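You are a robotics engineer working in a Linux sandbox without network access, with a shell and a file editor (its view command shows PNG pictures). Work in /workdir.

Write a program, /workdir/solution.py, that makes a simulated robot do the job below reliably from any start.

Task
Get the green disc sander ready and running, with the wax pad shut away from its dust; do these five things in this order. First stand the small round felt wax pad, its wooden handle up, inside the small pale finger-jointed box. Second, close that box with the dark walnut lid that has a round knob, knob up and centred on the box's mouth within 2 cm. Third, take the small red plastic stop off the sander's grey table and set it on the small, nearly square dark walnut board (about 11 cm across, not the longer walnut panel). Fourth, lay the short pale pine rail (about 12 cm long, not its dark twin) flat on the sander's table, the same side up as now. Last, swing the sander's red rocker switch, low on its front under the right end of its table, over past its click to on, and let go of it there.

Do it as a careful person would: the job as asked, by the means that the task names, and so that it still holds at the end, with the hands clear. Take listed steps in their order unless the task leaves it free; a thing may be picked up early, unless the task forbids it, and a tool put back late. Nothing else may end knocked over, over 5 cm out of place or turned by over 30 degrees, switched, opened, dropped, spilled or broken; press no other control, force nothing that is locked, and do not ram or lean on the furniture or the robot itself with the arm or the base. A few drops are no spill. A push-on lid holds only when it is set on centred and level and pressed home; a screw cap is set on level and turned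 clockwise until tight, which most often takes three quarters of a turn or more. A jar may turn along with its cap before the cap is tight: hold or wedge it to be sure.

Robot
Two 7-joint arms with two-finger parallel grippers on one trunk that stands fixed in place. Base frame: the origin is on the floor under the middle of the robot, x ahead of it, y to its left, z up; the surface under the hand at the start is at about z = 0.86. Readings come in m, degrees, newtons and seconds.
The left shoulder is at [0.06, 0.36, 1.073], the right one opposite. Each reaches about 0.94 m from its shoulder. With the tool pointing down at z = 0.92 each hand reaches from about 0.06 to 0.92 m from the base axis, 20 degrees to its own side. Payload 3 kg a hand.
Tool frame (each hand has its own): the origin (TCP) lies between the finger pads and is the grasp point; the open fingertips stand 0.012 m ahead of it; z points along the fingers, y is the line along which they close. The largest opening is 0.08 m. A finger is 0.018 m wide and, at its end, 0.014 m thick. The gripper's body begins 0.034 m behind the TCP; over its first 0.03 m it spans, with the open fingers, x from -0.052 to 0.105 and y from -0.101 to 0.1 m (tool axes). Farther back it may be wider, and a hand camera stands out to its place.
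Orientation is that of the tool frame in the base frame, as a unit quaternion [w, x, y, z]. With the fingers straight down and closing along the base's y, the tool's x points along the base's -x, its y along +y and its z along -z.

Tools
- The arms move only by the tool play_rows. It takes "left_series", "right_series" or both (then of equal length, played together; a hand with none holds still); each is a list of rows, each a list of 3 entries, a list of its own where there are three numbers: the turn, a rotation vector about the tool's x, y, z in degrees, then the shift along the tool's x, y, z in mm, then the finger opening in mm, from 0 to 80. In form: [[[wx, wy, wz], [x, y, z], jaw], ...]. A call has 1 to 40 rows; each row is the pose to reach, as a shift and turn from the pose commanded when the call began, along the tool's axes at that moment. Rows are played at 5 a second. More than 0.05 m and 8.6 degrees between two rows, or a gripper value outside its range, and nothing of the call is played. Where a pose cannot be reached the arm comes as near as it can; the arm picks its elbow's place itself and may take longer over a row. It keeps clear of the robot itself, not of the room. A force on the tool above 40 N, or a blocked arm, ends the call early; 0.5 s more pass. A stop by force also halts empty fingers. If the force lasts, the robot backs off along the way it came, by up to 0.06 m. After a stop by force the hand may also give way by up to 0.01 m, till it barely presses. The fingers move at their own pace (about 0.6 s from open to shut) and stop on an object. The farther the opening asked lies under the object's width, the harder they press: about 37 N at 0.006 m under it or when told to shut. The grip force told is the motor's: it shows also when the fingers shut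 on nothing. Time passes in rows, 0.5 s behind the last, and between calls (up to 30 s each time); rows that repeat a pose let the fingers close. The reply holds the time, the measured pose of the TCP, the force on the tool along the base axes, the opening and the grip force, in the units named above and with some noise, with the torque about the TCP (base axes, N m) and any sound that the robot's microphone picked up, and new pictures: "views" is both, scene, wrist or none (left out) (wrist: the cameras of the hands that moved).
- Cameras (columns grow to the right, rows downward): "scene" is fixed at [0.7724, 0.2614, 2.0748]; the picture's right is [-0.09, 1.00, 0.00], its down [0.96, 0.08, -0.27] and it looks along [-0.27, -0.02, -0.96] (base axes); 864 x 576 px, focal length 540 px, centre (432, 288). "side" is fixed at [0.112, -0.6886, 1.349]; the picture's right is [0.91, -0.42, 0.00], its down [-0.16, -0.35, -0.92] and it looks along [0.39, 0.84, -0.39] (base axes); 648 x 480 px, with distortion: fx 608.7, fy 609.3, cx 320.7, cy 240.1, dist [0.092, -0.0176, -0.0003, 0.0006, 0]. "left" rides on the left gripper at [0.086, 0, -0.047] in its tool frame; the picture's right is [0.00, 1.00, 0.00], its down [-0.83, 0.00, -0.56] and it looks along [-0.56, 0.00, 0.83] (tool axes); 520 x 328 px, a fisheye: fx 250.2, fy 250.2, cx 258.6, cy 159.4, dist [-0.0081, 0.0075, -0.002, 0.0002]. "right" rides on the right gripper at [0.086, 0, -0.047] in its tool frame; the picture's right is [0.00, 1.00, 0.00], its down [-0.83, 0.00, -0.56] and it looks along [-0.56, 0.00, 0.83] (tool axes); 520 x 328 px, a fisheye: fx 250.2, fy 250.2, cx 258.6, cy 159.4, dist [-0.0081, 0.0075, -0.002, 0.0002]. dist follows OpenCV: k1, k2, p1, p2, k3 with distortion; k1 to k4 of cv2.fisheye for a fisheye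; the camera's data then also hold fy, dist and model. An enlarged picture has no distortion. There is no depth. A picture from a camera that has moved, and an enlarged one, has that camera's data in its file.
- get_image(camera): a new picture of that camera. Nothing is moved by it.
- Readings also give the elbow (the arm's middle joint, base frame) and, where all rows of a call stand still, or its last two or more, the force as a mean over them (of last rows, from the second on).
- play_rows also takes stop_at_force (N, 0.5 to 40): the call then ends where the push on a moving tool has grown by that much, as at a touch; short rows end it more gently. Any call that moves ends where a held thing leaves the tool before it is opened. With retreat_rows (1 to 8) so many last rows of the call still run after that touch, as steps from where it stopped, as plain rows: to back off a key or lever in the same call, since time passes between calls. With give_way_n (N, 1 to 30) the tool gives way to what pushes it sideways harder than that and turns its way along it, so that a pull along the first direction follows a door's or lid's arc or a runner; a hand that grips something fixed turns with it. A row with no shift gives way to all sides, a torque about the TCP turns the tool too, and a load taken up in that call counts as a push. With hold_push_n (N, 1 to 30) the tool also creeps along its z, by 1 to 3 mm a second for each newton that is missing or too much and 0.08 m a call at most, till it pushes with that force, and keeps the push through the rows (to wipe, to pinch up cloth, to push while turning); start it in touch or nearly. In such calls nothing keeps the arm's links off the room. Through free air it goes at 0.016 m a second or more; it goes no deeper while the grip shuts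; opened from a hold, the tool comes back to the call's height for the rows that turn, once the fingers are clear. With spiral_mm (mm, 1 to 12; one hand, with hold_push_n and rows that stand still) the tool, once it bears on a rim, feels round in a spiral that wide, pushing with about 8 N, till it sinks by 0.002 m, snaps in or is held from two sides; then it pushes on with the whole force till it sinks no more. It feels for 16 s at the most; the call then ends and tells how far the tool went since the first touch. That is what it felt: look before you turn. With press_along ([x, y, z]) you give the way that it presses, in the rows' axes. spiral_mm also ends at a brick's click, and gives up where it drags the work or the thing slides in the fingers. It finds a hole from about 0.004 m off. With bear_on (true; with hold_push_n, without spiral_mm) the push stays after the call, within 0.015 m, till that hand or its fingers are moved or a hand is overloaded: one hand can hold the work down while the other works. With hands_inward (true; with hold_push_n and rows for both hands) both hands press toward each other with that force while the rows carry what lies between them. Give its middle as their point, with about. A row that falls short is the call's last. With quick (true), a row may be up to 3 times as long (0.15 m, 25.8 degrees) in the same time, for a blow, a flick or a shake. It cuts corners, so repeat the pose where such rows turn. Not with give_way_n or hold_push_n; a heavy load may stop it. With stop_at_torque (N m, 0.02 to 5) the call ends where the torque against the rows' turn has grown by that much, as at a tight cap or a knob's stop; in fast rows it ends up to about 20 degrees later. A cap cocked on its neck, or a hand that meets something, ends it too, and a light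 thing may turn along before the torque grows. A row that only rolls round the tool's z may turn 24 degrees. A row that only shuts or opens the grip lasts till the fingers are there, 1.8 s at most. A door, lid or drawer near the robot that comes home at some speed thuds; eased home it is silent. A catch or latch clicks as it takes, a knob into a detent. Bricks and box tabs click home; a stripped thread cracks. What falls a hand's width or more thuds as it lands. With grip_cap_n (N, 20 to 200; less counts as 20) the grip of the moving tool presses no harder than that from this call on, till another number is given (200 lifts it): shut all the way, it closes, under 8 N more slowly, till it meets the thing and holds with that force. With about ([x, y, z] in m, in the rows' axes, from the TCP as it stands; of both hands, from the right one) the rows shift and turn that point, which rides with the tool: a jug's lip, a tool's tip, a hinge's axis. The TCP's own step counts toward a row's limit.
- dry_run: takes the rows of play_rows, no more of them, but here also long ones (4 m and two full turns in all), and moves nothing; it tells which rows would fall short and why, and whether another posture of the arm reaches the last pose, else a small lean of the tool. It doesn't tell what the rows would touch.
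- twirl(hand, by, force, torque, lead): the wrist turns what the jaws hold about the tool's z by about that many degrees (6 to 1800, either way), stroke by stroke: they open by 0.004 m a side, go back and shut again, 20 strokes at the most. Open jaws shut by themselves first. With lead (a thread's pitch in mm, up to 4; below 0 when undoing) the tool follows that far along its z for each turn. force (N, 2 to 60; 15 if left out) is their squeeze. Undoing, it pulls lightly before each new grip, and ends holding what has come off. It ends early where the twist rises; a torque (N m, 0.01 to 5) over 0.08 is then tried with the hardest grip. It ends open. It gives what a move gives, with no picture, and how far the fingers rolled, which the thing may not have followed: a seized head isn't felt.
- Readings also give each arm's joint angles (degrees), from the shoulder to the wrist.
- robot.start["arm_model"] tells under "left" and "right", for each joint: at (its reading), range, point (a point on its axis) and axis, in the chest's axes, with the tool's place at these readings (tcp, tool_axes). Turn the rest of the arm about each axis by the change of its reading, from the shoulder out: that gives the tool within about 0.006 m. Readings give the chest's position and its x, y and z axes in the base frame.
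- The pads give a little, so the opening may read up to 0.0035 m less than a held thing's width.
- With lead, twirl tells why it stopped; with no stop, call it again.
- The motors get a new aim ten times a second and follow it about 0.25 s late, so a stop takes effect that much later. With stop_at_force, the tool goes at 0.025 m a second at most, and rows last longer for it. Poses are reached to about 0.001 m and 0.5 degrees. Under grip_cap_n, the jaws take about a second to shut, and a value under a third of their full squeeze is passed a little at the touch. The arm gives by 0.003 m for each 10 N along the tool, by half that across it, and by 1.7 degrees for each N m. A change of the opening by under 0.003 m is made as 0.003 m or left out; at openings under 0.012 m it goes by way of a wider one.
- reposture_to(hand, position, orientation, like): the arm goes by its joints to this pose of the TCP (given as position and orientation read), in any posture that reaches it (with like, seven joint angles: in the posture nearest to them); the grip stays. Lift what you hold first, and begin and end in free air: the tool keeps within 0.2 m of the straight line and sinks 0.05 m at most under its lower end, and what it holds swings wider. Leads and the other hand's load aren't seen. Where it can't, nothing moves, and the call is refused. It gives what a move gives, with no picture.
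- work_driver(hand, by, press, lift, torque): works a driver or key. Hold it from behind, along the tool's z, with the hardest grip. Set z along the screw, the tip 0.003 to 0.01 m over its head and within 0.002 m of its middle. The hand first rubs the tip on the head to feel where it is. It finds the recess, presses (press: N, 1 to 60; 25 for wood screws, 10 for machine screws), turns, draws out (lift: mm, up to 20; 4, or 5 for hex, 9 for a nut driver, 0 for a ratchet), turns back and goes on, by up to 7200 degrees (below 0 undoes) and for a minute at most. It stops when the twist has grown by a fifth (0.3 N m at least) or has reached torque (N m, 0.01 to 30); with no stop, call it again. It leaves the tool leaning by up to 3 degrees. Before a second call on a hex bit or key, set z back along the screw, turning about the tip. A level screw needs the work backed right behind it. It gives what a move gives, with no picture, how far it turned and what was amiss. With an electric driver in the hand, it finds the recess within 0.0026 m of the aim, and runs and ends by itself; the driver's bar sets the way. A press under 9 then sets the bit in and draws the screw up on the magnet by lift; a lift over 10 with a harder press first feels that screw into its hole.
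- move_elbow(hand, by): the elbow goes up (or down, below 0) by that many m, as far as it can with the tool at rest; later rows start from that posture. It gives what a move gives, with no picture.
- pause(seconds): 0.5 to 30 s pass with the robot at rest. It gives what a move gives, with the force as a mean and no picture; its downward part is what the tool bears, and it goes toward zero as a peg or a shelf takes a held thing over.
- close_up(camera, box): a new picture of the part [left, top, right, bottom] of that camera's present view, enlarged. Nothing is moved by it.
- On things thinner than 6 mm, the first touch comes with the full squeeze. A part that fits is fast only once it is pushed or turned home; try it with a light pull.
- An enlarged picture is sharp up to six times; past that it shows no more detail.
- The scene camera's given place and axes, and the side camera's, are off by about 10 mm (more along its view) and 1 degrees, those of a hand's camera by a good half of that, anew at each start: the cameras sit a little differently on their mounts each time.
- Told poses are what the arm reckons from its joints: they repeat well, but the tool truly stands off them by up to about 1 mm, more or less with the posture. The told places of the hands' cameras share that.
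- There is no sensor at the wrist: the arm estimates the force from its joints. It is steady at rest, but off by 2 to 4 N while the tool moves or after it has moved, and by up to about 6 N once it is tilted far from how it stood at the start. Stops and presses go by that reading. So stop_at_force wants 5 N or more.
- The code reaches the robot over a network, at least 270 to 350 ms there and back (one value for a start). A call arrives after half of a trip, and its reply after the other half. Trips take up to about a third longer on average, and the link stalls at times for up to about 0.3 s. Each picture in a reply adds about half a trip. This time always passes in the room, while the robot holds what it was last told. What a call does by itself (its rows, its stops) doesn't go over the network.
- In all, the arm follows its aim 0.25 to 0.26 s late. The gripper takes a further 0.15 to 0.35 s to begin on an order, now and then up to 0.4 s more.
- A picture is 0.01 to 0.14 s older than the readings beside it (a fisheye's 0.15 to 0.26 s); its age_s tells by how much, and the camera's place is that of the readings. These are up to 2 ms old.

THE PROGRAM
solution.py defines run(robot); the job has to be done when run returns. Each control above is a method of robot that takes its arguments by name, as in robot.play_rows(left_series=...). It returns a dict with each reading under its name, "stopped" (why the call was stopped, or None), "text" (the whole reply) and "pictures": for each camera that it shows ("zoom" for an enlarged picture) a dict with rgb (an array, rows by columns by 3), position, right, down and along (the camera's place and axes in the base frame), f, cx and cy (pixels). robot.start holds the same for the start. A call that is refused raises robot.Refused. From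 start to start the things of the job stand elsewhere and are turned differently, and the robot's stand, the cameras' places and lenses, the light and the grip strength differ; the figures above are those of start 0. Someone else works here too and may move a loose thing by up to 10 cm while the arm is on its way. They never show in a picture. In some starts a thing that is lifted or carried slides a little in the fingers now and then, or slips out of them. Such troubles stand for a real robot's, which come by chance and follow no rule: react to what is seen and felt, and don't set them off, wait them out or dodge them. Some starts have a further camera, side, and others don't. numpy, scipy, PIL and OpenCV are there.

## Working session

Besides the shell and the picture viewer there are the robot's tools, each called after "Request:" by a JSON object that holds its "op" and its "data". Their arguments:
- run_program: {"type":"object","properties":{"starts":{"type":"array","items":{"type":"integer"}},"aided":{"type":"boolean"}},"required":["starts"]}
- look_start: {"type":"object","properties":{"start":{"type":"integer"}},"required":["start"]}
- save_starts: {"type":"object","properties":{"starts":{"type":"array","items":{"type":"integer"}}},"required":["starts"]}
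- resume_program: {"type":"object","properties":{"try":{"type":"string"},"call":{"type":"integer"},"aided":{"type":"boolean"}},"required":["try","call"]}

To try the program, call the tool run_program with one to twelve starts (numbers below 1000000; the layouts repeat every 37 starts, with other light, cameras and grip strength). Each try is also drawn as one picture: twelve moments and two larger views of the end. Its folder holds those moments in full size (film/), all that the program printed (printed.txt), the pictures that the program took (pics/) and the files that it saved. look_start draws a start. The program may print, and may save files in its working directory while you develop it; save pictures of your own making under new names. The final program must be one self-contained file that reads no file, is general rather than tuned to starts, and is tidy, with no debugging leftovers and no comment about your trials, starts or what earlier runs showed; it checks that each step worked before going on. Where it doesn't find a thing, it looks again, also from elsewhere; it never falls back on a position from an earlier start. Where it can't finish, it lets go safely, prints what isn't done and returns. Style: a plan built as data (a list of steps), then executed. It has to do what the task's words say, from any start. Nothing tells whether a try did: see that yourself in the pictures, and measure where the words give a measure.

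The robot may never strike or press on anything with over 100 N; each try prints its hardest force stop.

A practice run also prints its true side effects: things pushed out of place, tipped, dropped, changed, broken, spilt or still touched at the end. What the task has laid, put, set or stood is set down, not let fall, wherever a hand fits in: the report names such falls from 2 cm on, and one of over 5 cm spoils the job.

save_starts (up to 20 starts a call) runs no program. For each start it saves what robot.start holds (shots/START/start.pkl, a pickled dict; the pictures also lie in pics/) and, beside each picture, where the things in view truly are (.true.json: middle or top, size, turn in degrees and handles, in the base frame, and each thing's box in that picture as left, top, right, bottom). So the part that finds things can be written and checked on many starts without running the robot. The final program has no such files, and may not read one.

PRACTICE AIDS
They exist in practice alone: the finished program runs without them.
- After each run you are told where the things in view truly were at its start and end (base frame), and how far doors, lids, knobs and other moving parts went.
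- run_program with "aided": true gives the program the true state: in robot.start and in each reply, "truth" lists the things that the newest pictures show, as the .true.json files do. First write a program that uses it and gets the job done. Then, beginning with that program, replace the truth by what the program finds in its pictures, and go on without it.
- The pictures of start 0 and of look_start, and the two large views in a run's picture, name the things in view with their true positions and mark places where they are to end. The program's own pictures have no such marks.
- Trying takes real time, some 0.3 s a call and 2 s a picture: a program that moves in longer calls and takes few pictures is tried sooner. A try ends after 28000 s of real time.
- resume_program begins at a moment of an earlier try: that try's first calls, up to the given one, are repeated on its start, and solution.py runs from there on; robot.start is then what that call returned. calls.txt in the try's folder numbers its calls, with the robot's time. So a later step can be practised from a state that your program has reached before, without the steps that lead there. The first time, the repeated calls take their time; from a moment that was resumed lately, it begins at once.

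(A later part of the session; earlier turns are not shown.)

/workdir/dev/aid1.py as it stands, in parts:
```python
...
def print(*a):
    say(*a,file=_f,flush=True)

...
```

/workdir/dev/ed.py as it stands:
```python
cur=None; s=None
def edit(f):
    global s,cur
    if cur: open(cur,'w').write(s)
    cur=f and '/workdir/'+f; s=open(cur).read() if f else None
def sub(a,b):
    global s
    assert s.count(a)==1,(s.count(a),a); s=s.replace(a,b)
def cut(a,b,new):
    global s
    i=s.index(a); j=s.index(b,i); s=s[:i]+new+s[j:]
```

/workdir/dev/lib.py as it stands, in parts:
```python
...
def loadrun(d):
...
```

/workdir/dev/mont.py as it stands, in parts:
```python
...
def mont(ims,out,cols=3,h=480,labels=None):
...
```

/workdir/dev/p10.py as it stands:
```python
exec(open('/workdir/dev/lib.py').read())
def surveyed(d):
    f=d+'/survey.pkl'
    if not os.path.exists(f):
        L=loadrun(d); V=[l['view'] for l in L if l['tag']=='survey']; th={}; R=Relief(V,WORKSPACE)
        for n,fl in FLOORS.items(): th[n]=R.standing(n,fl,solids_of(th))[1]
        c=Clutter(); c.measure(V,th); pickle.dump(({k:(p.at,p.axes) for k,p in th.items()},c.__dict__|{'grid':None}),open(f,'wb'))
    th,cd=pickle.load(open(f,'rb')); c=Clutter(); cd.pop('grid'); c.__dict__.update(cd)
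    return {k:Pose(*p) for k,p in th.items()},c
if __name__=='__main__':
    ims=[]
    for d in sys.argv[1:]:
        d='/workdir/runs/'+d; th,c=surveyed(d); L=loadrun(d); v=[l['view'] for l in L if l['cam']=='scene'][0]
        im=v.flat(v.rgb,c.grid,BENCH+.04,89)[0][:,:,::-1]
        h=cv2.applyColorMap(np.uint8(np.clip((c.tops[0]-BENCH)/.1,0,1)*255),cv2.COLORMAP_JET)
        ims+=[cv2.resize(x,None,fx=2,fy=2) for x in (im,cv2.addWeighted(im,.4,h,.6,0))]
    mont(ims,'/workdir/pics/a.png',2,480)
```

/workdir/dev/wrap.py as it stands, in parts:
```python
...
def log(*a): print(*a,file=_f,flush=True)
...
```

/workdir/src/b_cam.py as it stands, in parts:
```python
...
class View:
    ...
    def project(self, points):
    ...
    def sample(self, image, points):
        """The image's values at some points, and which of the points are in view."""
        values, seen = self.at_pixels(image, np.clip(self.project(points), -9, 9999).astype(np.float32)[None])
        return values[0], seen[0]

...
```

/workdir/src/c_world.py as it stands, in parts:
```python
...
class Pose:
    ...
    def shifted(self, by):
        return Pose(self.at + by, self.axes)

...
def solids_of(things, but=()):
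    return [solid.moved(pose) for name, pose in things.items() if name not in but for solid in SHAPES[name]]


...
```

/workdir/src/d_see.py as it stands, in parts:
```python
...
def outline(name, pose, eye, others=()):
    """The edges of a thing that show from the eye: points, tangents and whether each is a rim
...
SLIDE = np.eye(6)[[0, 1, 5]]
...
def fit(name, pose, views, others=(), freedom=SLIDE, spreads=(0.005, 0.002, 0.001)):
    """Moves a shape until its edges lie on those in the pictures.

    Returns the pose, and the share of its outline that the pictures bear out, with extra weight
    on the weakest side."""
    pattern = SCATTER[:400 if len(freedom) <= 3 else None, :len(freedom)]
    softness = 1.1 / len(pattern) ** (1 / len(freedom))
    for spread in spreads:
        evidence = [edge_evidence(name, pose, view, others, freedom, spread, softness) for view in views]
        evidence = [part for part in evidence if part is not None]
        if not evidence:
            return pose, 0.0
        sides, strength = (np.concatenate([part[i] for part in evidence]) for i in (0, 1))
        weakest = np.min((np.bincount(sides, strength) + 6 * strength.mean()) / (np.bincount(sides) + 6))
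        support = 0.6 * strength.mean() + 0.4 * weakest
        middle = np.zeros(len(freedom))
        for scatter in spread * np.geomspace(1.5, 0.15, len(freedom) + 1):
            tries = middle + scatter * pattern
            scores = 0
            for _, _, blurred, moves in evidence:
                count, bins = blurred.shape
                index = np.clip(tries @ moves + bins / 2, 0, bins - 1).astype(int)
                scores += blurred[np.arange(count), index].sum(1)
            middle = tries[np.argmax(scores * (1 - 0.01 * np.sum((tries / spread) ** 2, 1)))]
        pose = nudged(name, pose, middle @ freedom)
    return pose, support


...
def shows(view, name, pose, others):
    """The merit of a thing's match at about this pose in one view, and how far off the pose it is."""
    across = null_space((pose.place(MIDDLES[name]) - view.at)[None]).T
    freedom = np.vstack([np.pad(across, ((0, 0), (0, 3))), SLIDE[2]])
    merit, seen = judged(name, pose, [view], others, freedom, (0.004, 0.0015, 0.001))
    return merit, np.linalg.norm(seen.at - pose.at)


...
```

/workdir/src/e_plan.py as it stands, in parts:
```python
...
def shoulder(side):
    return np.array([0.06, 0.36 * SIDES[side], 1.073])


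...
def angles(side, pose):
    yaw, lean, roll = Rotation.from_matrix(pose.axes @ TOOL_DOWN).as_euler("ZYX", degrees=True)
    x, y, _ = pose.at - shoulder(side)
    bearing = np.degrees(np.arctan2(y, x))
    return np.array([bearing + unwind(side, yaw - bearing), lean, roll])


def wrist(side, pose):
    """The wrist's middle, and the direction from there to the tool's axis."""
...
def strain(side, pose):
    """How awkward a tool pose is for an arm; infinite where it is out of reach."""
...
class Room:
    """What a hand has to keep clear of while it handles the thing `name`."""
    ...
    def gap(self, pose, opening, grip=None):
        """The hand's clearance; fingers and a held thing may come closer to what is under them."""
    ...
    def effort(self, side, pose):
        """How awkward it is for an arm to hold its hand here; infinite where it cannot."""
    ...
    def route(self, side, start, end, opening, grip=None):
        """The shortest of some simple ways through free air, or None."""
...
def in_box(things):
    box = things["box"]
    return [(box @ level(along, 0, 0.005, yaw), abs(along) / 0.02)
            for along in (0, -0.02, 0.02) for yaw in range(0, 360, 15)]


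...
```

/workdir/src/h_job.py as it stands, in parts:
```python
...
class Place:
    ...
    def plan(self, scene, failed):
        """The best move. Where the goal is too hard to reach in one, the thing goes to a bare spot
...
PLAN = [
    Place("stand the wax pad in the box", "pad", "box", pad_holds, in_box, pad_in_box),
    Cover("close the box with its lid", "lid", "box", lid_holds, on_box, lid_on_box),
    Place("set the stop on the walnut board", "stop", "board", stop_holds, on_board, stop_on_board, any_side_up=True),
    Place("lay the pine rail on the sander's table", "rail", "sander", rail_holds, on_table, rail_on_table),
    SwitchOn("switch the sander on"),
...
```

Request:
{"op": "run_program", "data": {"starts": [37,38,39,40,41,42], "aided": true}}

```text
start 37: the program ran to its end; ended at 269 s after 106 calls; force stops 0; side effects: none; picture: runs/025_start37/film.png
truly, at the start (base frame, m): felt wax pad middle [0.477, 0.321, 0.885], turned -28.0 degrees; finger-jointed box top [0.7, 0.06, 0.865], turned -90.0 degrees; walnut box lid middle [0.291, -0.089, 0.877], turned -90.0 degrees; box mouth top [0.7, 0.06, 0.916], turned -90.0 degrees; red rail stop middle [0.765, 0.32, 0.985], turned -103.0 degrees; walnut blank middle [0.845, 0.576, 0.868], turned -50.0 degrees; pegged pine rail middle [0.525, 0.45, 0.871], turned 175.0 degrees; sander table top [0.746, 0.29, 0.97], turned -90.0 degrees; sander switch middle [0.793, 0.169, 0.908], turned to -11.0 degrees (shut -11.0, open 11.0); carver power button middle [0.555, -0.078, 0.911], slid to -0.0 (shut 0.0, open 0.002); head down button middle [0.532, -0.122, 0.911], slid to -0.0 (shut 0.0, open 0.002); head up button middle [0.575, -0.122, 0.911], slid to -0.0 (shut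 0.0, open 0.002); carriage back button middle [0.532, -0.163, 0.911], slid to -0.0 (shut 0.0, open 0.002); carriage forward button middle [0.575, -0.163, 0.911], slid to -0.0 (shut 0.0, open 0.002); gantry return button middle [0.532, -0.204, 0.911], slid to -0.0 (shut 0.0, open 0.002); pegged walnut rail middle [0.602, 0.365, 0.871], turned 7.0 degrees
truly, at the end (base frame, m): felt wax pad middle [0.699, 0.058, 0.89], turned -32.0 degrees; walnut box lid middle [0.7, 0.059, 0.933], turned -90.0 degrees; box mouth top [0.7, 0.06, 0.916], turned -90.0 degrees; red rail stop middle [0.834, 0.57, 0.891], turned -80.0 degrees; walnut blank middle [0.845, 0.576, 0.868], turned -50.0 degrees; pegged pine rail middle [0.745, 0.327, 0.981], turned 111.0 degrees; sander table top [0.746, 0.29, 0.97], turned -90.0 degrees; sander switch middle [0.793, 0.169, 0.908], turned to 11.0 degrees (shut -11.0, open 11.0); oil dish middle [0.56, 0.58, 0.875], turned -82.0 degrees; sanding block middle [0.575, 0.685, 0.875], turned -19.0 degrees
truly, parts that move: sander switch turns from -11 (shut) to 11 (open) degrees: -11 at the start, -11 to 11 on the way, 11 at the end; carver power button slides from 0 (shut) to 2 (open) mm: -0 at the start, -0 to -0 on the way, -0 at the end; head down button slides from 0 (shut) to 2 (open) mm: -0 at the start, -0 to -0 on the way, -0 at the end; head up button slides from 0 (shut) to 2 (open) mm: -0 at the start, -0 to -0 on the way, -0 at the end; carriage back button slides from 0 (shut) to 2 (open) mm: -0 at the start, -0 to -0 on the way, -0 at the end; carriage forward button slides from 0 (shut) to 2 (open) mm: -0 at the start, -0 to -0 on the way, -0 at the end; gantry return button slides from 0 (shut) to 2 (open) mm: -0 at the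 start, -0 to -0 on the way, -0 at the end; gantry away button slides from 0 (shut) to 2 (open) mm: -0 at the start, -0 to -0 on the way, -0 at the end
Done: stand the wax pad in the box
Done: close the box with its lid
Done: set the stop on the walnut board
Done: lay the pine rail on the sander's table
Done: switch the sander on

start 38: the program ran to its end; ended at 292 s after 124 calls; force stops 0; side effects: none; picture: runs/025_start38/film.png
truly, at the start (base frame, m): felt wax pad middle [0.493, 0.164, 0.885], turned -24.0 degrees; finger-jointed box top [0.7, 0.11, 0.865], turned -90.0 degrees; walnut box lid middle [0.291, -0.032, 0.877], turned -90.0 degrees; box mouth top [0.7, 0.11, 0.916], turned -90.0 degrees; red rail stop middle [0.717, 0.406, 0.985], turned 79.0 degrees; walnut blank middle [0.83, 0.629, 0.868], turned 107.0 degrees; pegged pine rail middle [0.62, 0.512, 0.871], turned -175.0 degrees; sander table top [0.746, 0.34, 0.97], turned -90.0 degrees; sander switch middle [0.793, 0.219, 0.908], turned to -11.0 degrees (shut -11.0, open 11.0); head up button middle [0.575, -0.072, 0.911], slid to -0.0 (shut 0.0, open 0.002); carver power button middle [0.555, -0.028, 0.911], slid to -0.0 (shut 0.0, open 0.002); head down button middle [0.532, -0.072, 0.911], slid to -0.0 (shut 0.0, open 0.002); carriage forward button middle [0.575, -0.113, 0.911], slid to -0.0 (shut 0.0, open 0.002); carriage back button middle [0.532, -0.113, 0.911], slid to -0.0 (shut 0.0, open 0.002); gantry away button middle [0.575, -0.154, 0.911], slid to -0.0 (shut 0.0, open 0.002); gantry return button middle [0.532, -0.154, 0.911], slid to -0.0 (shut 0.0, open 0.002)
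truly, at the end (base frame, m): felt wax pad middle [0.7, 0.11, 0.89], turned 34.0 degrees; walnut box lid middle [0.7, 0.11, 0.933], turned -90.0 degrees; box mouth top [0.7, 0.11, 0.916], turned -90.0 degrees; red rail stop middle [0.832, 0.628, 0.891], turned 107.0 degrees; walnut blank middle [0.83, 0.629, 0.868], turned 107.0 degrees; pegged pine rail middle [0.745, 0.3, 0.981], turned -110.0 degrees; sander table top [0.746, 0.34, 0.97], turned -90.0 degrees; sander switch middle [0.793, 0.219, 0.908], turned to 10.9 degrees (shut -11.0, open 11.0); oil dish middle [0.56, 0.63, 0.875], turned -82.0 degrees
truly, parts that move: sander switch turns from -11 (shut) to 11 (open) degrees: -11 at the start, -11 to 10.9 on the way, 10.9 at the end; head up button slides from 0 (shut) to 2 (open) mm: -0 at the start, -0 to -0 on the way, -0 at the end; carver power button slides from 0 (shut) to 2 (open) mm: -0 at the start, -0 to -0 on the way, -0 at the end; head down button slides from 0 (shut) to 2 (open) mm: -0 at the start, -0 to -0 on the way, -0 at the end; carriage forward button slides from 0 (shut) to 2 (open) mm: -0 at the start, -0 to -0 on the way, -0 at the end; carriage back button slides from 0 (shut) to 2 (open) mm: -0 at the start, -0 to -0 on the way, -0 at the end; gantry away button slides from 0 (shut) to 2 (open) mm: -0 at the start, -0 to -0 on the way, -0 at the end; gantry return button slides from 0 (shut) to 2 (open) mm: -0 at the start, -0 to -0 on the way, -0 at the end
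Done: stand the wax pad in the box
close the box with its lid: the left arm stopped in row 9 (left hand): the held thing left the tool
Done: close the box with its lid
Done: set the stop on the walnut board
Done: lay the pine rail on the sander's table
Done: switch the sander on

start 39: the program ran to its end; ended at 319 s after 135 calls; force stops 0; side effects: none; picture: runs/025_start39/film.png
truly, at the start (base frame, m): felt wax pad middle [0.368, 0.163, 0.885], turned 32.0 degrees; finger-jointed box top [0.7, 0.11, 0.865], turned -90.0 degrees; walnut box lid middle [0.428, 0.008, 0.877], turned -90.0 degrees; box mouth top [0.7, 0.11, 0.916], turned -90.0 degrees; red rail stop middle [0.753, 0.299, 0.985], turned -133.0 degrees; walnut blank middle [0.872, 0.579, 0.868], turned 110.0 degrees; pegged pine rail middle [0.414, 0.556, 0.871], turned -161.0 degrees; sander table top [0.746, 0.34, 0.97], turned -90.0 degrees; sander switch middle [0.793, 0.219, 0.908], turned to -11.0 degrees (shut -11.0, open 11.0); carver power button middle [0.555, -0.028, 0.911], slid to -0.0 (shut 0.0, open 0.002); head down button middle [0.532, -0.072, 0.911], slid to -0.0 (shut 0.0, open 0.002); head up button middle [0.575, -0.072, 0.911], slid to -0.0 (shut 0.0, open 0.002); carriage back button middle [0.532, -0.113, 0.911], slid to -0.0 (shut 0.0, open 0.002); carriage forward button middle [0.575, -0.113, 0.911], slid to -0.0 (shut 0.0, open 0.002); gantry return button middle [0.532, -0.154, 0.911], slid to -0.0 (shut 0.0, open 0.002); gantry away button middle [0.575, -0.154, 0.911], slid to -0.0 (shut 0.0, open 0.002)
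truly, at the end (base frame, m): felt wax pad middle [0.702, 0.105, 0.89], turned 20.0 degrees; walnut box lid middle [0.701, 0.106, 0.933], turned -91.0 degrees; box mouth top [0.702, 0.105, 0.916], turned -91.0 degrees; red rail stop middle [0.872, 0.578, 0.891], turned -175.0 degrees; walnut blank middle [0.872, 0.579, 0.868], turned 110.0 degrees; pegged pine rail middle [0.739, 0.31, 0.981], turned 76.0 degrees; sander table top [0.746, 0.34, 0.97], turned -90.0 degrees; sander switch middle [0.793, 0.219, 0.908], turned to 10.9 degrees (shut -11.0, open 11.0); oil dish middle [0.56, 0.63, 0.875], turned -82.0 degrees
truly, parts that move: sander switch turns from -11 (shut) to 11 (open) degrees: -11 at the start, -11 to 10.9 on the way, 10.9 at the end; carver power button slides from 0 (shut) to 2 (open) mm: -0 at the start, -0 to -0 on the way, -0 at the end; head down button slides from 0 (shut) to 2 (open) mm: -0 at the start, -0 to -0 on the way, -0 at the end; head up button slides from 0 (shut) to 2 (open) mm: -0 at the start, -0 to -0 on the way, -0 at the end; carriage back button slides from 0 (shut) to 2 (open) mm: -0 at the start, -0 to -0 on the way, -0 at the end; carriage forward button slides from 0 (shut) to 2 (open) mm: -0 at the start, -0 to -0 on the way, -0 at the end; gantry return button slides from 0 (shut) to 2 (open) mm: -0 at the start, -0 to -0 on the way, -0 at the end; gantry away button slides from 0 (shut) to 2 (open) mm: -0 at the start, -0 to -0 on the way, -0 at the end
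stand the wax pad in the box: the fingers missed the pad
Done: stand the wax pad in the box
Done: close the box with its lid
Done: set the stop on the walnut board
Done: lay the pine rail on the sander's table
Done: switch the sander on

start 40: the program ran to its end; ended at 304 s after 124 calls; force stops 0; side effects: none; picture: runs/025_start40/film.png
truly, at the start (base frame, m): felt wax pad middle [0.801, -0.052, 0.885], turned 109.0 degrees; finger-jointed box top [0.7, -0.09, 0.865], turned -90.0 degrees; walnut box lid middle [0.288, -0.12, 0.877], turned -90.0 degrees; box mouth top [0.7, -0.09, 0.916], turned -90.0 degrees; red rail stop middle [0.715, 0.171, 0.985], turned -121.0 degrees; walnut blank middle [0.881, 0.386, 0.868], turned 146.0 degrees; pegged pine rail middle [0.682, 0.328, 0.871], turned -4.0 degrees; sander table top [0.746, 0.14, 0.97], turned -90.0 degrees; sander switch middle [0.793, 0.019, 0.908], turned to -11.0 degrees (shut -11.0, open 11.0); carver power button middle [0.555, -0.228, 0.911], slid to -0.0 (shut 0.0, open 0.002); head up button middle [0.575, -0.272, 0.911], slid to -0.0 (shut 0.0, open 0.002); head down button middle [0.532, -0.272, 0.911], slid to -0.0 (shut 0.0, open 0.002); carriage forward button middle [0.575, -0.313, 0.911], slid to -0.0 (shut 0.0, open 0.002); carriage back button middle [0.532, -0.313, 0.911], slid to -0.0 (shut 0.0, open 0.002); gantry away button middle [0.575, -0.354, 0.911], slid to -0.0 (shut 0.0, open 0.002); gantry return button middle [0.532, -0.354, 0.911], slid to -0.0 (shut 0.0, open 0.002)
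truly, at the end (base frame, m): felt wax pad middle [0.7, -0.089, 0.89], turned 31.0 degrees; walnut box lid middle [0.701, -0.09, 0.933], turned -90.0 degrees; box mouth top [0.7, -0.09, 0.916], turned -90.0 degrees; red rail stop middle [0.877, 0.387, 0.891], turned -108.0 degrees; walnut blank middle [0.881, 0.386, 0.868], turned 146.0 degrees; pegged pine rail middle [0.746, 0.174, 0.981], turned -68.0 degrees; sander table top [0.746, 0.14, 0.97], turned -90.0 degrees; sander switch middle [0.793, 0.019, 0.908], turned to 11.0 degrees (shut -11.0, open 11.0); sanding block middle [0.575, 0.535, 0.875], turned -19.0 degrees; gantry return button middle [0.532, -0.354, 0.911], slid to -0.0 (shut 0.0, open 0.002)
truly, parts that move: sander switch turns from -11 (shut) to 11 (open) degrees: -11 at the start, -11 to 11 on the way, 11 at the end; carver power button slides from 0 (shut) to 2 (open) mm: -0 at the start, -0 to -0 on the way, -0 at the end; head up button slides from 0 (shut) to 2 (open) mm: -0 at the start, -0 to -0 on the way, -0 at the end; head down button slides from 0 (shut) to 2 (open) mm: -0 at the start, -0 to -0 on the way, -0 at the end; carriage forward button slides from 0 (shut) to 2 (open) mm: -0 at the start, -0 to -0 on the way, -0 at the end; carriage back button slides from 0 (shut) to 2 (open) mm: -0 at the start, -0 to -0 on the way, -0 at the end; gantry away button slides from 0 (shut) to 2 (open) mm: -0 at the start, -0 to -0 on the way, -0 at the end; gantry return button slides from 0 (shut) to 2 (open) mm: -0 at the start, -0 to -0 on the way, -0 at the end
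Done: stand the wax pad in the box
Done: close the box with its lid
set the stop on the walnut board: the stop may not be where it was
Done: set the stop on the walnut board
Done: lay the pine rail on the sander's table
Done: switch the sander on

start 41: the program ran to its end; ended at 318 s after 128 calls; force stops 0; side effects: none; picture: runs/025_start41/film.png
truly, at the start (base frame, m): felt wax pad middle [0.449, -0.142, 0.885], turned -4.0 degrees; finger-jointed box top [0.75, -0.24, 0.865], turned -90.0 degrees; walnut box lid middle [0.358, -0.316, 0.877], turned -90.0 degrees; box mouth top [0.75, -0.24, 0.916], turned -90.0 degrees; red rail stop middle [0.779, 0.073, 0.985], turned -177.0 degrees; walnut blank middle [0.928, 0.215, 0.868], turned 2.0 degrees; pegged pine rail middle [0.706, 0.175, 0.871], turned -157.0 degrees; sander table top [0.796, -0.01, 0.97], turned -90.0 degrees; sander switch middle [0.843, -0.131, 0.908], turned to -11.0 degrees (shut -11.0, open 11.0); carver power button middle [0.605, -0.378, 0.911], slid to -0.0 (shut 0.0, open 0.002); oil dish middle [0.61, 0.28, 0.875], turned -82.0 degrees; pegged walnut rail middle [0.652, 0.065, 0.871], turned 7.0 degrees; head down button middle [0.582, -0.422, 0.911], slid to -0.0 (shut 0.0, open 0.002); head up button middle [0.625, -0.422, 0.911], slid to -0.0 (shut 0.0, open 0.002); wax tin lid middle [0.62, -0.09, 0.883], turned -80.0 degrees; carriage back button middle [0.582, -0.463, 0.911], slid to -0.0 (shut 0.0, open 0.002)
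truly, at the end (base frame, m): felt wax pad middle [0.751, -0.24, 0.89], turned -19.0 degrees; walnut box lid middle [0.751, -0.24, 0.933], turned -90.0 degrees; box mouth top [0.75, -0.24, 0.916], turned -90.0 degrees; red rail stop middle [0.928, 0.215, 0.891], turned 163.0 degrees; walnut blank middle [0.928, 0.215, 0.868], turned 2.0 degrees; pegged pine rail middle [0.795, -0.051, 0.981], turned -110.0 degrees; sander table top [0.796, -0.01, 0.97], turned -90.0 degrees; sander switch middle [0.843, -0.131, 0.908], turned to 10.9 degrees (shut -11.0, open 11.0); gantry return button middle [0.582, -0.504, 0.911], slid to -0.0 (shut 0.0, open 0.002); carriage back button middle [0.582, -0.463, 0.911], slid to -0.0 (shut 0.0, open 0.002); gantry away button middle [0.625, -0.504, 0.911], slid to -0.0 (shut 0.0, open 0.002); head down button middle [0.582, -0.422, 0.911], slid to -0.0 (shut 0.0, open 0.002); carriage forward button middle [0.625, -0.463, 0.911], slid to -0.0 (shut 0.0, open 0.002)
truly, parts that move: sander switch turns from -11 (shut) to 11 (open) degrees: -11 at the start, -11 to 10.9 on the way, 10.9 at the end; carver power button slides from 0 (shut) to 2 (open) mm: -0 at the start, -0 to -0 on the way, -0 at the end; head down button slides from 0 (shut) to 2 (open) mm: -0 at the start, -0 to -0 on the way, -0 at the end; head up button slides from 0 (shut) to 2 (open) mm: -0 at the start, -0 to -0 on the way, -0 at the end; carriage back button slides from 0 (shut) to 2 (open) mm: -0 at the start, -0 to -0 on the way, -0 at the end; carriage forward button slides from 0 (shut) to 2 (open) mm: -0 at the start, -0 to -0 on the way, -0 at the end; gantry away button slides from 0 (shut) to 2 (open) mm: -0 at the start, -0 to -0 on the way,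 -0 at the end; gantry return button slides from 0 (shut) to 2 (open) mm: -0 at the start, -0 to -0 on the way, -0 at the end
Done: stand the wax pad in the box
close the box with its lid: the fingers missed the lid
Done: close the box with its lid
Done: set the stop on the walnut board
Done: lay the pine rail on the sander's table
Done: switch the sander on

start 42: the program ran to its end; ended at 536 s after 233 calls; force stops 0; side effects: none; picture: runs/025_start42/film.png
truly, at the start (base frame, m): felt wax pad middle [0.475, -0.044, 0.885], turned 155.0 degrees; finger-jointed box top [0.7, -0.19, 0.865], turned -90.0 degrees; walnut box lid middle [0.273, -0.255, 0.877], turned -90.0 degrees; box mouth top [0.7, -0.19, 0.916], turned -90.0 degrees; red rail stop middle [0.764, 0.047, 0.985], turned -5.0 degrees; walnut blank middle [0.861, 0.287, 0.868], turned 158.0 degrees; pegged pine rail middle [0.456, 0.199, 0.871], turned 104.0 degrees; sander table top [0.746, 0.04, 0.97], turned -90.0 degrees; sander switch middle [0.793, -0.081, 0.908], turned to -11.0 degrees (shut -11.0, open 11.0); carver power button middle [0.555, -0.328, 0.911], slid to -0.0 (shut 0.0, open 0.002); head up button middle [0.575, -0.372, 0.911], slid to -0.0 (shut 0.0, open 0.002); head down button middle [0.532, -0.372, 0.911], slid to -0.0 (shut 0.0, open 0.002); carriage forward button middle [0.575, -0.413, 0.911], slid to -0.0 (shut 0.0, open 0.002); carriage back button middle [0.532, -0.413, 0.911], slid to -0.0 (shut 0.0, open 0.002); gantry away button middle [0.575, -0.454, 0.911], slid to -0.0 (shut 0.0, open 0.002); sanding disc middle [0.804, 0.04, 0.985], turned to 0.0 degrees (shut 0.0, open 360.0)
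truly, at the end (base frame, m): felt wax pad middle [0.702, -0.191, 0.89], turned 136.0 degrees; walnut box lid middle [0.701, -0.187, 0.935], turned -89.0 degrees; box mouth top [0.702, -0.191, 0.916], turned -89.0 degrees; red rail stop middle [0.86, 0.284, 0.891], turned -8.0 degrees; walnut blank middle [0.861, 0.287, 0.868], turned 158.0 degrees; pegged pine rail middle [0.743, 0.005, 0.981], turned 68.0 degrees; sander table top [0.746, 0.04, 0.97], turned -90.0 degrees; sander switch middle [0.793, -0.081, 0.908], turned to 10.9 degrees (shut -11.0, open 11.0); gantry return button middle [0.532, -0.454, 0.911], slid to -0.0 (shut 0.0, open 0.002); gantry away button middle [0.575, -0.454, 0.911], slid to -0.0 (shut 0.0, open 0.002); carriage back button middle [0.532, -0.413, 0.911], slid to -0.0 (shut 0.0, open 0.002); carriage forward button middle [0.575, -0.413, 0.911], slid to -0.0 (shut 0.0, open 0.002); head down button middle [0.532, -0.372, 0.911], slid to -0.0 (shut 0.0, open 0.002); walnut panel middle [0.6, 0.585, 0.868], turned -90.0 degrees
truly, parts that move: sander switch turns from -11 (shut) to 11 (open) degrees: -11 at the start, -11 to 10.9 on the way, 10.9 at the end; carver power button slides from 0 (shut) to 2 (open) mm: -0 at the start, -0 to -0 on the way, -0 at the end; head up button slides from 0 (shut) to 2 (open) mm: -0 at the start, -0 to -0 on the way, -0 at the end; head down button slides from 0 (shut) to 2 (open) mm: -0 at the start, -0 to -0 on the way, -0 at the end; carriage forward button slides from 0 (shut) to 2 (open) mm: -0 at the start, -0 to -0 on the way, -0 at the end; carriage back button slides from 0 (shut) to 2 (open) mm: -0 at the start, -0 to -0 on the way, -0 at the end; gantry away button slides from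 0 (shut) to 2 (open) mm: -0 at the start, -0 to -0 on the way, -0 at the end; sanding disc turns from 0 (shut) to 360 (open) degrees: 0 at the start, 0 to 20093.3 on the way, 20093.3 at the end
stand the wax pad in the box: the fingers missed the pad
Done: stand the wax pad in the box
close the box with its lid: the lid may not be where it was
close the box with its lid: the right arm has no free way
close the box with its lid: the right arm has no free way
close the box with its lid: the box may not be where it was
Done: close the box with its lid
Done: set the stop on the walnut board
Done: lay the pine rail on the sander's table
Done: switch the sander on
```

```bash
cd /workdir; python3 dev/sum.py 025
```

```text
== 025_start37 min merit (0.57, 'pad') max err 2.5 end t 269.2
    shows over_lid box 0.36 4.3 [-0.5, -1.7, 0.0] y-0.3 tilt0/0
== 025_start38 min merit (0.52, 'pad') max err 2.2 end t 291.9
    stop: stopped in row 9 (left hand): the held thing left the tool; the commanded p None [0.2935, -0.0327, 0.9695] [1.8, 3.3, -2.0] 0.0
    line_up raised the left arm stopped in row 9 (left hand): the held thing left the tool t 139.0
    deliver raised the left arm stopped in row 9 (left hand): the held thing left the tool t 142.3
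    fallen lid 0.7 [1.0, 0.3, 0.4] y-0.4 tilt0/0 6 2
    plan rail left 8.4 [  5. -10.  -0.] [ 69. -10.   0.] w 45 final True tilt 0 2.4 t 224.6
== 025_start39 min merit (0.53, 'pad') max err 1.4 end t 318.6
    TRUTH moved felt wax pad [20. 92.  0.] 0 t 101.9
    pick raised the fingers missed the pad t 108.9
    standing pad 0.59 [0.6, 0.3, 0.0] y0.3 tilt0/0 6
    rubbed False 2.4
    shows over_lid box 0.27 5.4 [-0.9, -4.3, 0.0] y1.1 tilt0/0
    TRUTH moved felt wax pad [ 1. -5.  0.] 0 t 216.3
== 025_start40 min merit (0.57, 'pad') max err 1.3 end t 303.6
    TRUTH moved red rail stop [ 46. -41.   0.] 0 t 170.5
    shows hover_stop stop 0.04 7.9 [-46.2, 40.6, 0.0] y4.4 tilt0/0
    pick raised the stop may not be where it was t 170.5
    standing stop 0.58 [0.4, -0.1, 0.0] y-2.0 tilt0/0 6
    plan stop left 8.5 [-15. -30.   0.] [-14. -30.   0.] w 40 final True tilt 0 1.4 t 206.5
    inhand [4.6, -1.7, -0.9] y-15.4 tilt0/1 0.0328
== 025_start41 min merit (0.59, 'lid') max err 2.4 end t 317.7
    TRUTH moved walnut box lid [  5. -88.   0.] 0 t 138.7
    pick raised the fingers missed the lid t 145.7
    standing lid 0.6 [0.9, -0.3, 0.0] y0.2 tilt0/0 6
== 025_start42 min merit (0.62, 'pad') max err 2.3 end t 535.4
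    TRUTH moved felt wax pad [13. 64.  0.] 0 t 101.4
    pick raised the fingers missed the pad t 108.2
    standing pad 0.58 [-1.0, -0.5, 0.0] y0.5 tilt0/0 6
    pick raised the lid may not be where it was t 163.9
    standing lid 0.58 [-1.8, -0.1, 0.0] y0.2 tilt0/0 5
    line_up raised the right arm has no free way t 196.1
    deliver raised the right arm has no free way t 211.6
    standing lid 0.58 [-2.3, -0.9, 0.0] y0.2 tilt0/0 5
    line_up raised the right arm has no free way t 243.9
    deliver raised the right arm has no free way t 260.0
    standing lid 0.61 [-2.1, -0.4, 0.0] y-0.1 tilt0/0 5
    shows over_lid box 0.08 7.0 [-2.1, -0.5, 0.0] y-0.1 tilt0/0
    line_up raised the box may not be where it was t 296.8
    inhand [-0.5, -0.5, 7.5] y-2.9 tilt0/0 0.0172
    down [0.5 0.2 7.2] t 307.6
    deliver raised the box may not be where it was t 312.2
    standing box 0.71 [-1.5, -0.1, 0.0] y0.0 tilt0/0 6
    standing lid 0.64 [-2.0, -1.0, 0.0] y-0.4 tilt0/0 5
    down [ 0.3 -0.2  3.3] t 379.4
    rubbed False 2.8
    down [0.  0.1 5.8] t 399.0
    rubbed False 4.9
```

```bash
cd /workdir; grep -n "" runs/025_start42/detail.txt | sed -n '18,75p' | cut -c1-190 | grep -v "heard\|picked\|located"; echo; grep -A14 "plan lid" runs/025_start39/detail.txt | cut -c1-190
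```

```text
18:  shows over_pad box 0.48 1.4 [-2.1, -0.5, 0.0] y-0.1 tilt0/0
19:  inhand [-1.4, -0.1, 0.1] y0.4 tilt0/0 0.0273
20:   stop: stopped in row 12 (right hand): the force on the tool changed by as much as 6 [0.6979, -0.1901, 0.9042] [1.9, -0.2, 1.8] 0.0273
21:  down [-0.   0.4  0.2] t 152.9
22:  shows after_pad pad 0.63 0.8 [-1.1, -0.1, 0.0] y-0.1 tilt0/0
23:plan lid right 1.3 [ 0. 30.  0.] [-0. 30. -0.] w 18 final True tilt 0 0.1 t 159.2
24:  shows hover_lid lid 0.35 2.5 [-2.1, 0.1, 0.0] y0.1 tilt0/0
25:   pick raised the lid may not be where it was t 163.9
26:  standing lid 0.58 [-1.8, -0.1, 0.0] y0.2 tilt0/0 5
28:plan lid right 1.3 [ 0. 30. -0.] [-0. 30. -0.] w 18 final True tilt 0 0.1 t 180.5
30:   line_up raised the right arm has no free way t 196.1
31:  inhand [-2.0, -0.2, 0.3] y0.4 tilt0/0 0.0175
32:   stop: stopped in row 9 (right hand): the force on the tool changed by as much as  6 [0.2709, -0.2554, 0.8893] [0.0, 0.7, 1.3] 0.0175
33:  down [-0.3 -0.3  0.3] t 207.1
34:   deliver raised the right arm has no free way t 211.6
35:  standing lid 0.58 [-2.3, -0.9, 0.0] y0.2 tilt0/0 5
37:plan lid right 1.7 [30. 30.  0.] [30. 30. -0.] w 18 final True tilt 0 0.1 t 227.5
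39:   line_up raised the right arm has no free way t 243.9
40:  inhand [-1.5, -1.1, -0.3] y0.2 tilt0/0 0.0175
41:   stop: stopped in row 10 (right hand): the force on the tool changed by as much as 6 [0.2709, -0.2558, 0.8889] [0.9, -0.6, -0.4] 0.0174
42:  down [ 0.2  0.1 -0.1] t 255.2
43:   deliver raised the right arm has no free way t 260.0
44:  standing lid 0.61 [-2.1, -0.4, 0.0] y-0.1 tilt0/0 5
46:plan lid right 2.4 [60. 30.  0.] [60. 30.  0.] w 18 final True tilt 0 0.2 t 275.6
48:  shows over_lid box 0.08 7.0 [-2.1, -0.5, 0.0] y-0.1 tilt0/0
49:   line_up raised the box may not be where it was t 296.8
50:  inhand [-0.5, -0.5, 7.5] y-2.9 tilt0/0 0.0172
51:   stop: stopped in row 5 (right hand): the force on the tool changed by as much as  6 [0.2714, -0.2552, 0.8962] [0.8, 1.3, 1.8] 0.0172
52:  down [0.5 0.2 7.2] t 307.6
53:   deliver raised the box may not be where it was t 312.2
54:  standing box 0.71 [-1.5, -0.1, 0.0] y0.0 tilt0/0 6
56:  standing lid 0.64 [-2.0, -1.0, 0.0] y-0.4 tilt0/0 5
58:plan lid right 2.9 [18. 20.  0.] [15. 20.  0.] w 18 final True tilt 0 0.3 t 352.7
60:  lineup lid [-1.2, 0.5, -1.0] y-0.3 tilt0/0 box [-1.1, 0.4, 0.0] y0.1 tilt0/0 shift [ 0.2 -0.1  0. ]
61:  inhand [-1.4, -0.2, 2.9] y-2.8 tilt0/0 0.0173
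62:   stop: stopped in row 6 (right hand): the force on the tool changed by as much as  6 [0.699, -0.1905, 0.9483] [-2.0, -0.4, 2.1] 0.0173
63:  down [ 0.3 -0.2  3.3] t 379.4
64:   stop: stopped in row 3 (right hand): the force on the tool changed by as much as  6 [0.699, -0.19, 0.9481] [0.8, 0.5, 0.2] 0.0173
65:   stop: stopped in row 3 (right hand): the force on the tool changed by as much as  6 [0.6989, -0.1903, 0.9478] [0.1, -0.3, 1.8] 0.0173
66:  rubbed False 2.8
67:  shows over_lid box 0.65 0.9 [-2.1, 1.4, 0.0] y0.1 tilt0/0
68:  lineup lid [-1.3, 0.2, -0.8] y0.4 tilt0/0 box [-1.7, 4.6, 0.0] y0.4 tilt0/0 shift [1.2 2.7 0. ]
69:  inhand [-0.9, -0.8, 2.5] y-3.0 tilt0/0 0.0173
70:   stop: stopped in row 7 (right hand): the force on the tool changed by as much as  6 [0.6997, -0.1873, 0.9508] [0.3, 0.7, -1.4] 0.0174
71:  down [0.  0.1 5.8] t 399.0
72:   stop: stopped in row 3 (right hand): the force on the tool changed by as much as  6 [0.7002, -0.1875, 0.9504] [0.7, 0.9, 1.1] 0.0174
73:   stop: stopped in row 3 (right hand): the force on the tool changed by as much as  6 [0.7004, -0.1876, 0.9499] [1.1, 0.6, 1.4] 0.0174
74:  rubbed False 4.9
75:  shows after_lid lid 0.58 3.4 [-1.8, -3.3, -2.0] y-1.0 tilt0/2

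plan lid left 0.0 [-0.  0.  0.] [-0.  0.  0.] w 18 final True tilt 0 0.1 t 160.6
  shows hover_lid lid 0.63 1.0 [0.0, -0.2, 0.0] y-0.3 tilt0/0
  picked 0.0175 t 173.7
  shows over_lid box 0.39 0.7 [-0.3, 0.6, 0.0] y-0.2 tilt0/0
  lineup lid [-0.0, 1.8, -0.0] y-0.2 tilt0/0 box [0.1, -4.3, 0.0] y0.1 tilt0/0 shift [ 0.8 -5.2  0. ]
  inhand [0.3, 1.4, -0.2] y-0.2 tilt0/0 0.0175
   stop: stopped in row 10 (left hand): the force on the tool changed by as much as  6 [0.7012, 0.1053, 0.9467] [-0.9, -0.5, -0.7] 0.0175
  down [ 0.7 -0.   1.7] t 187.0
   stop: stopped in row 4 (left hand): the force on the tool changed by as much as w 6 [0.7006, 0.1053, 0.9468] [0.7, -0.5, -1.2] 0.0175
   stop: stopped in row 4 (left hand): the force on the tool changed by as much as w 6 [0.7013, 0.1056, 0.9474] [-1.3, 0.1, 1.0] 0.0175
  rubbed False 2.4
  shows over_lid box 0.27 5.4 [-0.9, -4.3, 0.0] y1.1 tilt0/0
  lineup lid [0.1, 0.0, -0.7] y0.3 tilt0/1 box [-0.1, -4.2, 0.0] y0.4 tilt0/0 shift [ 1.6 -3.3  0. ]
  inhand [0.6, 1.5, -0.7] y0.7 tilt0/1 0.0175
   stop: stopped in row 10 (left hand): the force on the tool changed by as much as  6 [0.7015, 0.1069, 0.9469] [0.9, 0.0, -0.6] 0.0175
```

```bash
cd /workdir; cat > /tmp/t.py <<'E'
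__name__='x'; exec(open('/workdir/dev/p10.py').read())
class S:
    def room(s,n=None): return Room(s.things,s.clutter,n)
sc=S(); sc.things,sc.clutter=surveyed('/workdir/runs/025_start42'); th=sc.things; th['pad']=in_box(th)[0][0]
m=PLAN[1].plan(sc,[]); room=sc.room('lid'); over=m.lower[-1]; e=over.shifted(-0.025 * over.axes[:, 0] * (1, 1, 0))
for p in (m.lift[0],m.lift[-1],over,e): print(p.at.round(3),angles(m.side,p).round(),strain(m.side,p),room.effort(m.side,p),room.gap(p,.018,m.grip),np.linalg.norm(wrist(m.side,p)[0]-shoulder(m.side)))
for end in (over,e):
    r=room.route(m.side,m.lift[-1],end,.018,m.grip); print(r and [p.at.round(2) for p in r])
ims=[]
for d in ('025_start39','025_start42'):
    for l in [l for l in loadrun('/workdir/runs/'+d) if l['tag']=='over_lid'][-2:]:
        v=l['view']; im=cv2.resize(v.rgb[:,:,::-1],None,fx=2,fy=2); T=l['things']
        pts=outline('box',T['box'],v.at,solids_of(T,['box']))[0]
        for p in v.project(pts[v.sample(v.usable,pts)[1]]): cv2.circle(im,tuple(int(x) for x in p*2+.5),1,(0,255,0),-1)
        ims.append(im)
mont(ims,'/workdir/pics/a.png',2,500)
E
python3 /tmp/t.py; grep -h "lineup" runs/*/detail.txt | sed 's/.*box//' | cut -c1-28 | tr '\n' ' '
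```

```text
[ 0.271 -0.255  0.889] [ 0. 30.  0.] 0.2003259288799002 0.2003259288799002 0.015000000000000051 0.2567995086375087
[ 0.271 -0.255  0.969] [ 0. 30.  0.] 0.008910629326440048 0.008910629326440048 0.05 0.2794603536401972
[ 0.698 -0.19   0.99 ] [-0. 30. -0.] 0.7139523690567877 0.7139523690567877 0.05 0.6976390160887392
[ 0.72  -0.191  0.99 ] [-0. 30. -0.] inf inf 0.04998862793388615 0.718390408876552
[array([ 0.27, -0.25,  0.97]), array([ 0.7 , -0.19,  0.99])]
None
 [1.4, 1.6, 0.0] y0.1 tilt0/  [0.7, -0.7, 0.0] y-0.0 tilt  [0.5, 1.0, 0.0] y0.1 tilt0/  [0.6, 1.3, 0.0] y-0.0 tilt0  [-0.6, 0.4, 0.0] y-0.1 tilt  [1.3, -0.2, 0.0] y-0.0 tilt  [0.2, 1.6, 0.0] y0.1 tilt0/  [-0.4, 0.4, 0.0] y0.3 tilt0  [2.4, 1.2, 0.0] y0.1 tilt0/  [-0.9, -0.3, 0.0] y-0.1 til  [1.2, 0.2, 0.0] y-0.0 tilt0  [0.1, -4.3, 0.0] y0.1 tilt0  [-0.1, -4.2, 0.0] y0.4 tilt  [0.7, -0.2, 0.0] y-0.0 tilt  [1.4, -0.6, 0.0] y-0.1 tilt  [-1.1, 0.4, 0.0] y0.1 tilt0  [-1.7, 4.6, 0.0] y0.4 tilt0 
```

View /workdir/pics/a.png

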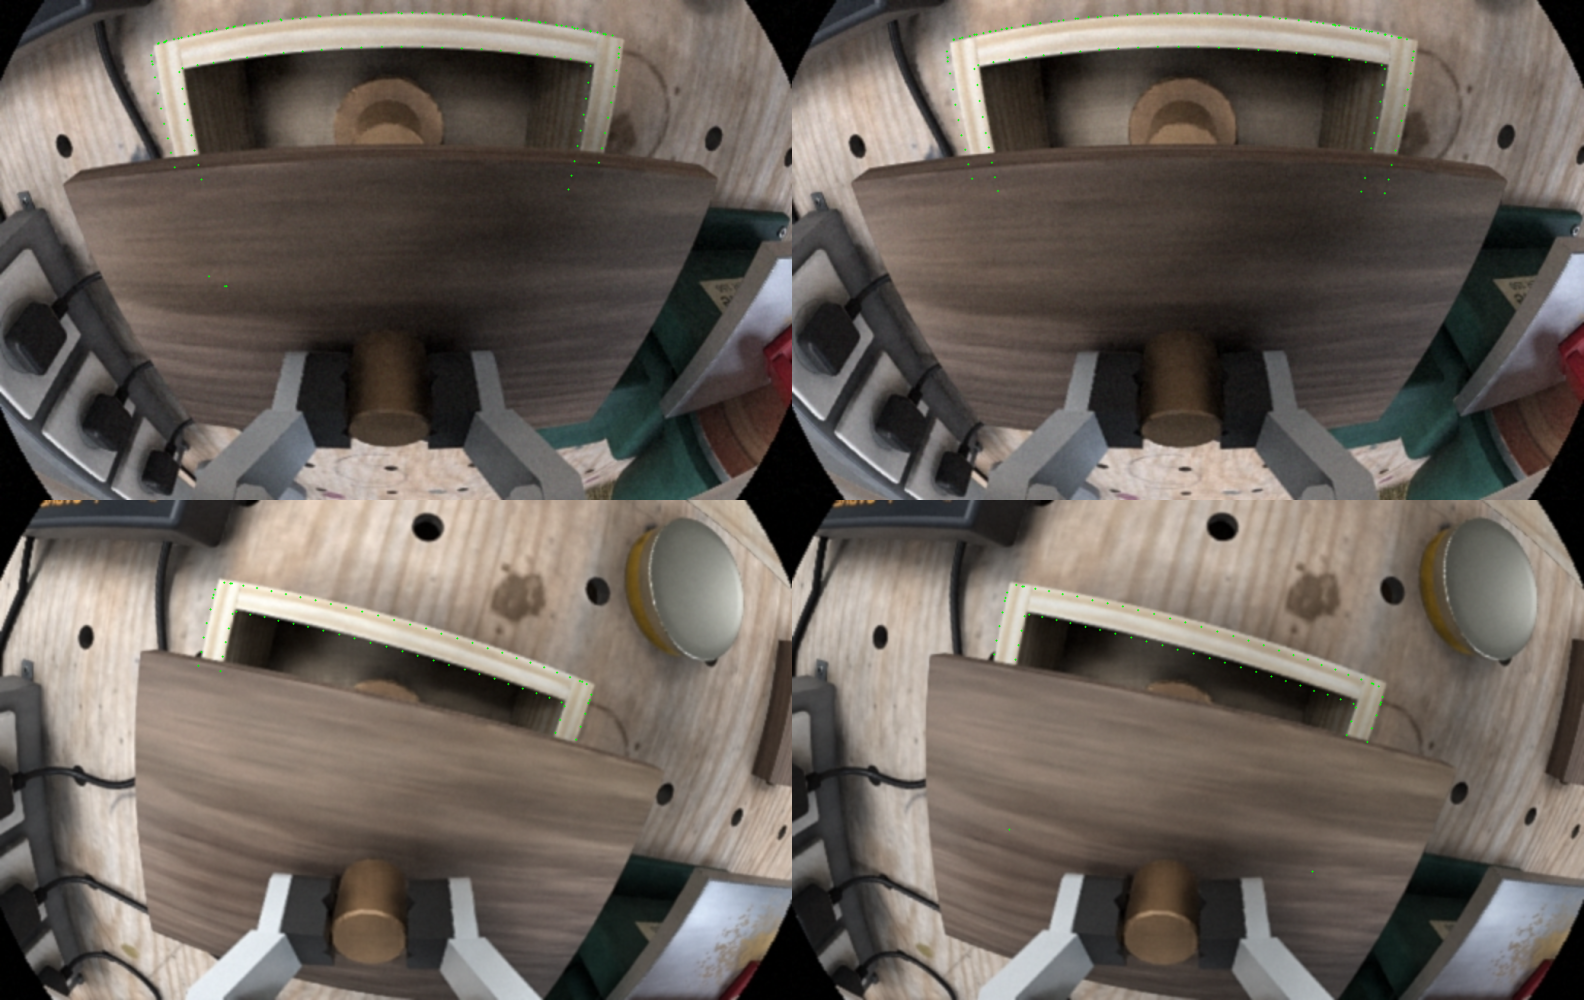

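```bash
cd /workdir; cat > /tmp/e.py <<'E'
exec(open('/workdir/dev/ed.py').read())
edit('src/d_see.py')
sub("""        middle = np.zeros(len(freedom))
        for scatter in spread * np.geomspace(1.5, 0.15, len(freedom) + 1):
            tries = middle + scatter * pattern
            scores = 0
""","""        *clouds, last = [scatter * pattern for scatter in np.geomspace(1.5, 0.15, len(freedom) + 1)]
        principal = np.linalg.eigh(sum(moves @ moves.T for *_, moves in evidence))[1].T
        lines = [np.outer(np.linspace(-2, 2, 81), axis) for axis in principal]
        middle = np.zeros(len(freedom))
        for offsets in (*clouds, *lines, last):
            tries, scores = middle + spread * offsets, 0
""")
edit(None)
E
cat > dev/p12.py <<'E'
exec(open('/workdir/dev/lib.py').read())
o=[]
for d in sorted(glob.glob('/workdir/runs/02[2-9]_*')):
    if not os.path.exists(d+'/log.pkl'): continue
    for l in loadrun(d):
        if l['tag']!='over_lid': continue
        v,T=l['view'],l['things']; oth=solids_of(T,['box']); rng=np.random.default_rng(0); E=[];S=[]
        pts=outline('box',T['box'],v.at,oth)[0]; n=v.sample(v.usable,pts)[1].sum() if len(pts) else 0
        for k in range(8):
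            p,s=fit('box',T['box'].shifted([*rng.normal(0,.0015,2),0]),[v],oth,SLIDE,(.0035,.0015,.001)); E.append((p.at-T['box'].at)[:2]*1000); S.append(s)
        E=np.array(E); m=np.median(E,0); print(d[-11:],n,m.round(1),'outliers',(np.abs(E-m).max(1)>1).sum(),'sup',np.round([min(S),max(S)],2),np.round(shows(v,'box',T['box'],oth)[0],2))
E
python3 dev/p12.py > /tmp/a.txt; python3 /tmp/e.py; python3 dev/p12.py > /tmp/b.txt; paste /tmp/a.txt <(cut -c12- /tmp/b.txt)
```

```text
022_start27 89 [1.4 1.4] outliers 0 sup [0.52 0.55] 0.53	 89 [1.4 1.4] outliers 0 sup [0.53 0.54] 0.53
022_start32 163 [ 0.7 -0.6] outliers 0 sup [0.62 0.65] 0.51	 163 [ 0.7 -0.8] outliers 0 sup [0.64 0.65] 0.49
022_start33 85 [0.5 0.7] outliers 1 sup [0.52 0.81] 0.65	 85 [0.5 0.8] outliers 1 sup [0.52 0.81] 0.61
022_start34 155 [0.6 1.2] outliers 1 sup [0.73 0.82] 0.4	 155 [0.6 1.2] outliers 1 sup [0.7  0.78] 0.41
022_start35 165 [-0.6  0.2] outliers 0 sup [0.61 0.64] 0.43	 165 [-0.6  0.1] outliers 0 sup [0.6  0.64] 0.43
022_start36 165 [ 1.3 -0.3] outliers 0 sup [0.6  0.64] 0.41	 165 [ 1.3 -0.4] outliers 0 sup [0.61 0.64] 0.43
023_start21 61 [0.2 1.5] outliers 0 sup [0.57 0.61] 0.27	 61 [0.3 1.5] outliers 0 sup [0.57 0.61] 0.27
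023_start35 127 [-0.5  0.3] outliers 0 sup [0.66 0.71] 0.44	 127 [-0.4  0.3] outliers 0 sup [0.66 0.68] 0.4
/023_start8 112 [2.3 1.1] outliers 1 sup [0.53 0.74] 0.46	 112 [2.3 1.1] outliers 1 sup [0.53 0.74] 0.42
025_start37 164 [-0.9 -0.3] outliers 2 sup [0.45 0.66] 0.44	 164 [-1.  -0.2] outliers 2 sup [0.45 0.67] 0.48
025_start38 162 [1.2 0.2] outliers 0 sup [0.61 0.64] 0.47	 162 [1.2 0.2] outliers 0 sup [0.62 0.65] 0.47
025_start39 161 [0.1 1.1] outliers 4 sup [0.61 0.79] 0.35	 161 [0.1 1.1] outliers 4 sup [0.61 0.79] 0.34
025_start39 161 [ 0.  -0.3] outliers 8 sup [0.59 0.81] 0.32	 161 [-0.  -0.2] outliers 8 sup [0.6  0.79] 0.35
025_start40 176 [ 0.7 -0.3] outliers 0 sup [0.69 0.71] 0.37	 176 [ 0.7 -0.3] outliers 0 sup [0.69 0.71] 0.37
025_start41 73 [ 1.4 -0.7] outliers 0 sup [0.71 0.75] 0.57	 73 [ 1.4 -0.7] outliers 0 sup [0.72 0.75] 0.57
025_start42 61 [1.3 2.5] outliers 8 sup [0.44 0.66] 0.07	 61 [1.2 5. ] outliers 3 sup [0.45 0.67] 0.07
025_start42 74 [-1.1  0.3] outliers 1 sup [0.51 0.81] 0.64	 74 [-1.1  0.6] outliers 1 sup [0.54 0.81] 0.66
025_start42 74 [-1.6  0.7] outliers 0 sup [0.77 0.8 ] 0.64	 74 [-1.6  0.5] outliers 0 sup [0.76 0.79] 0.64
```

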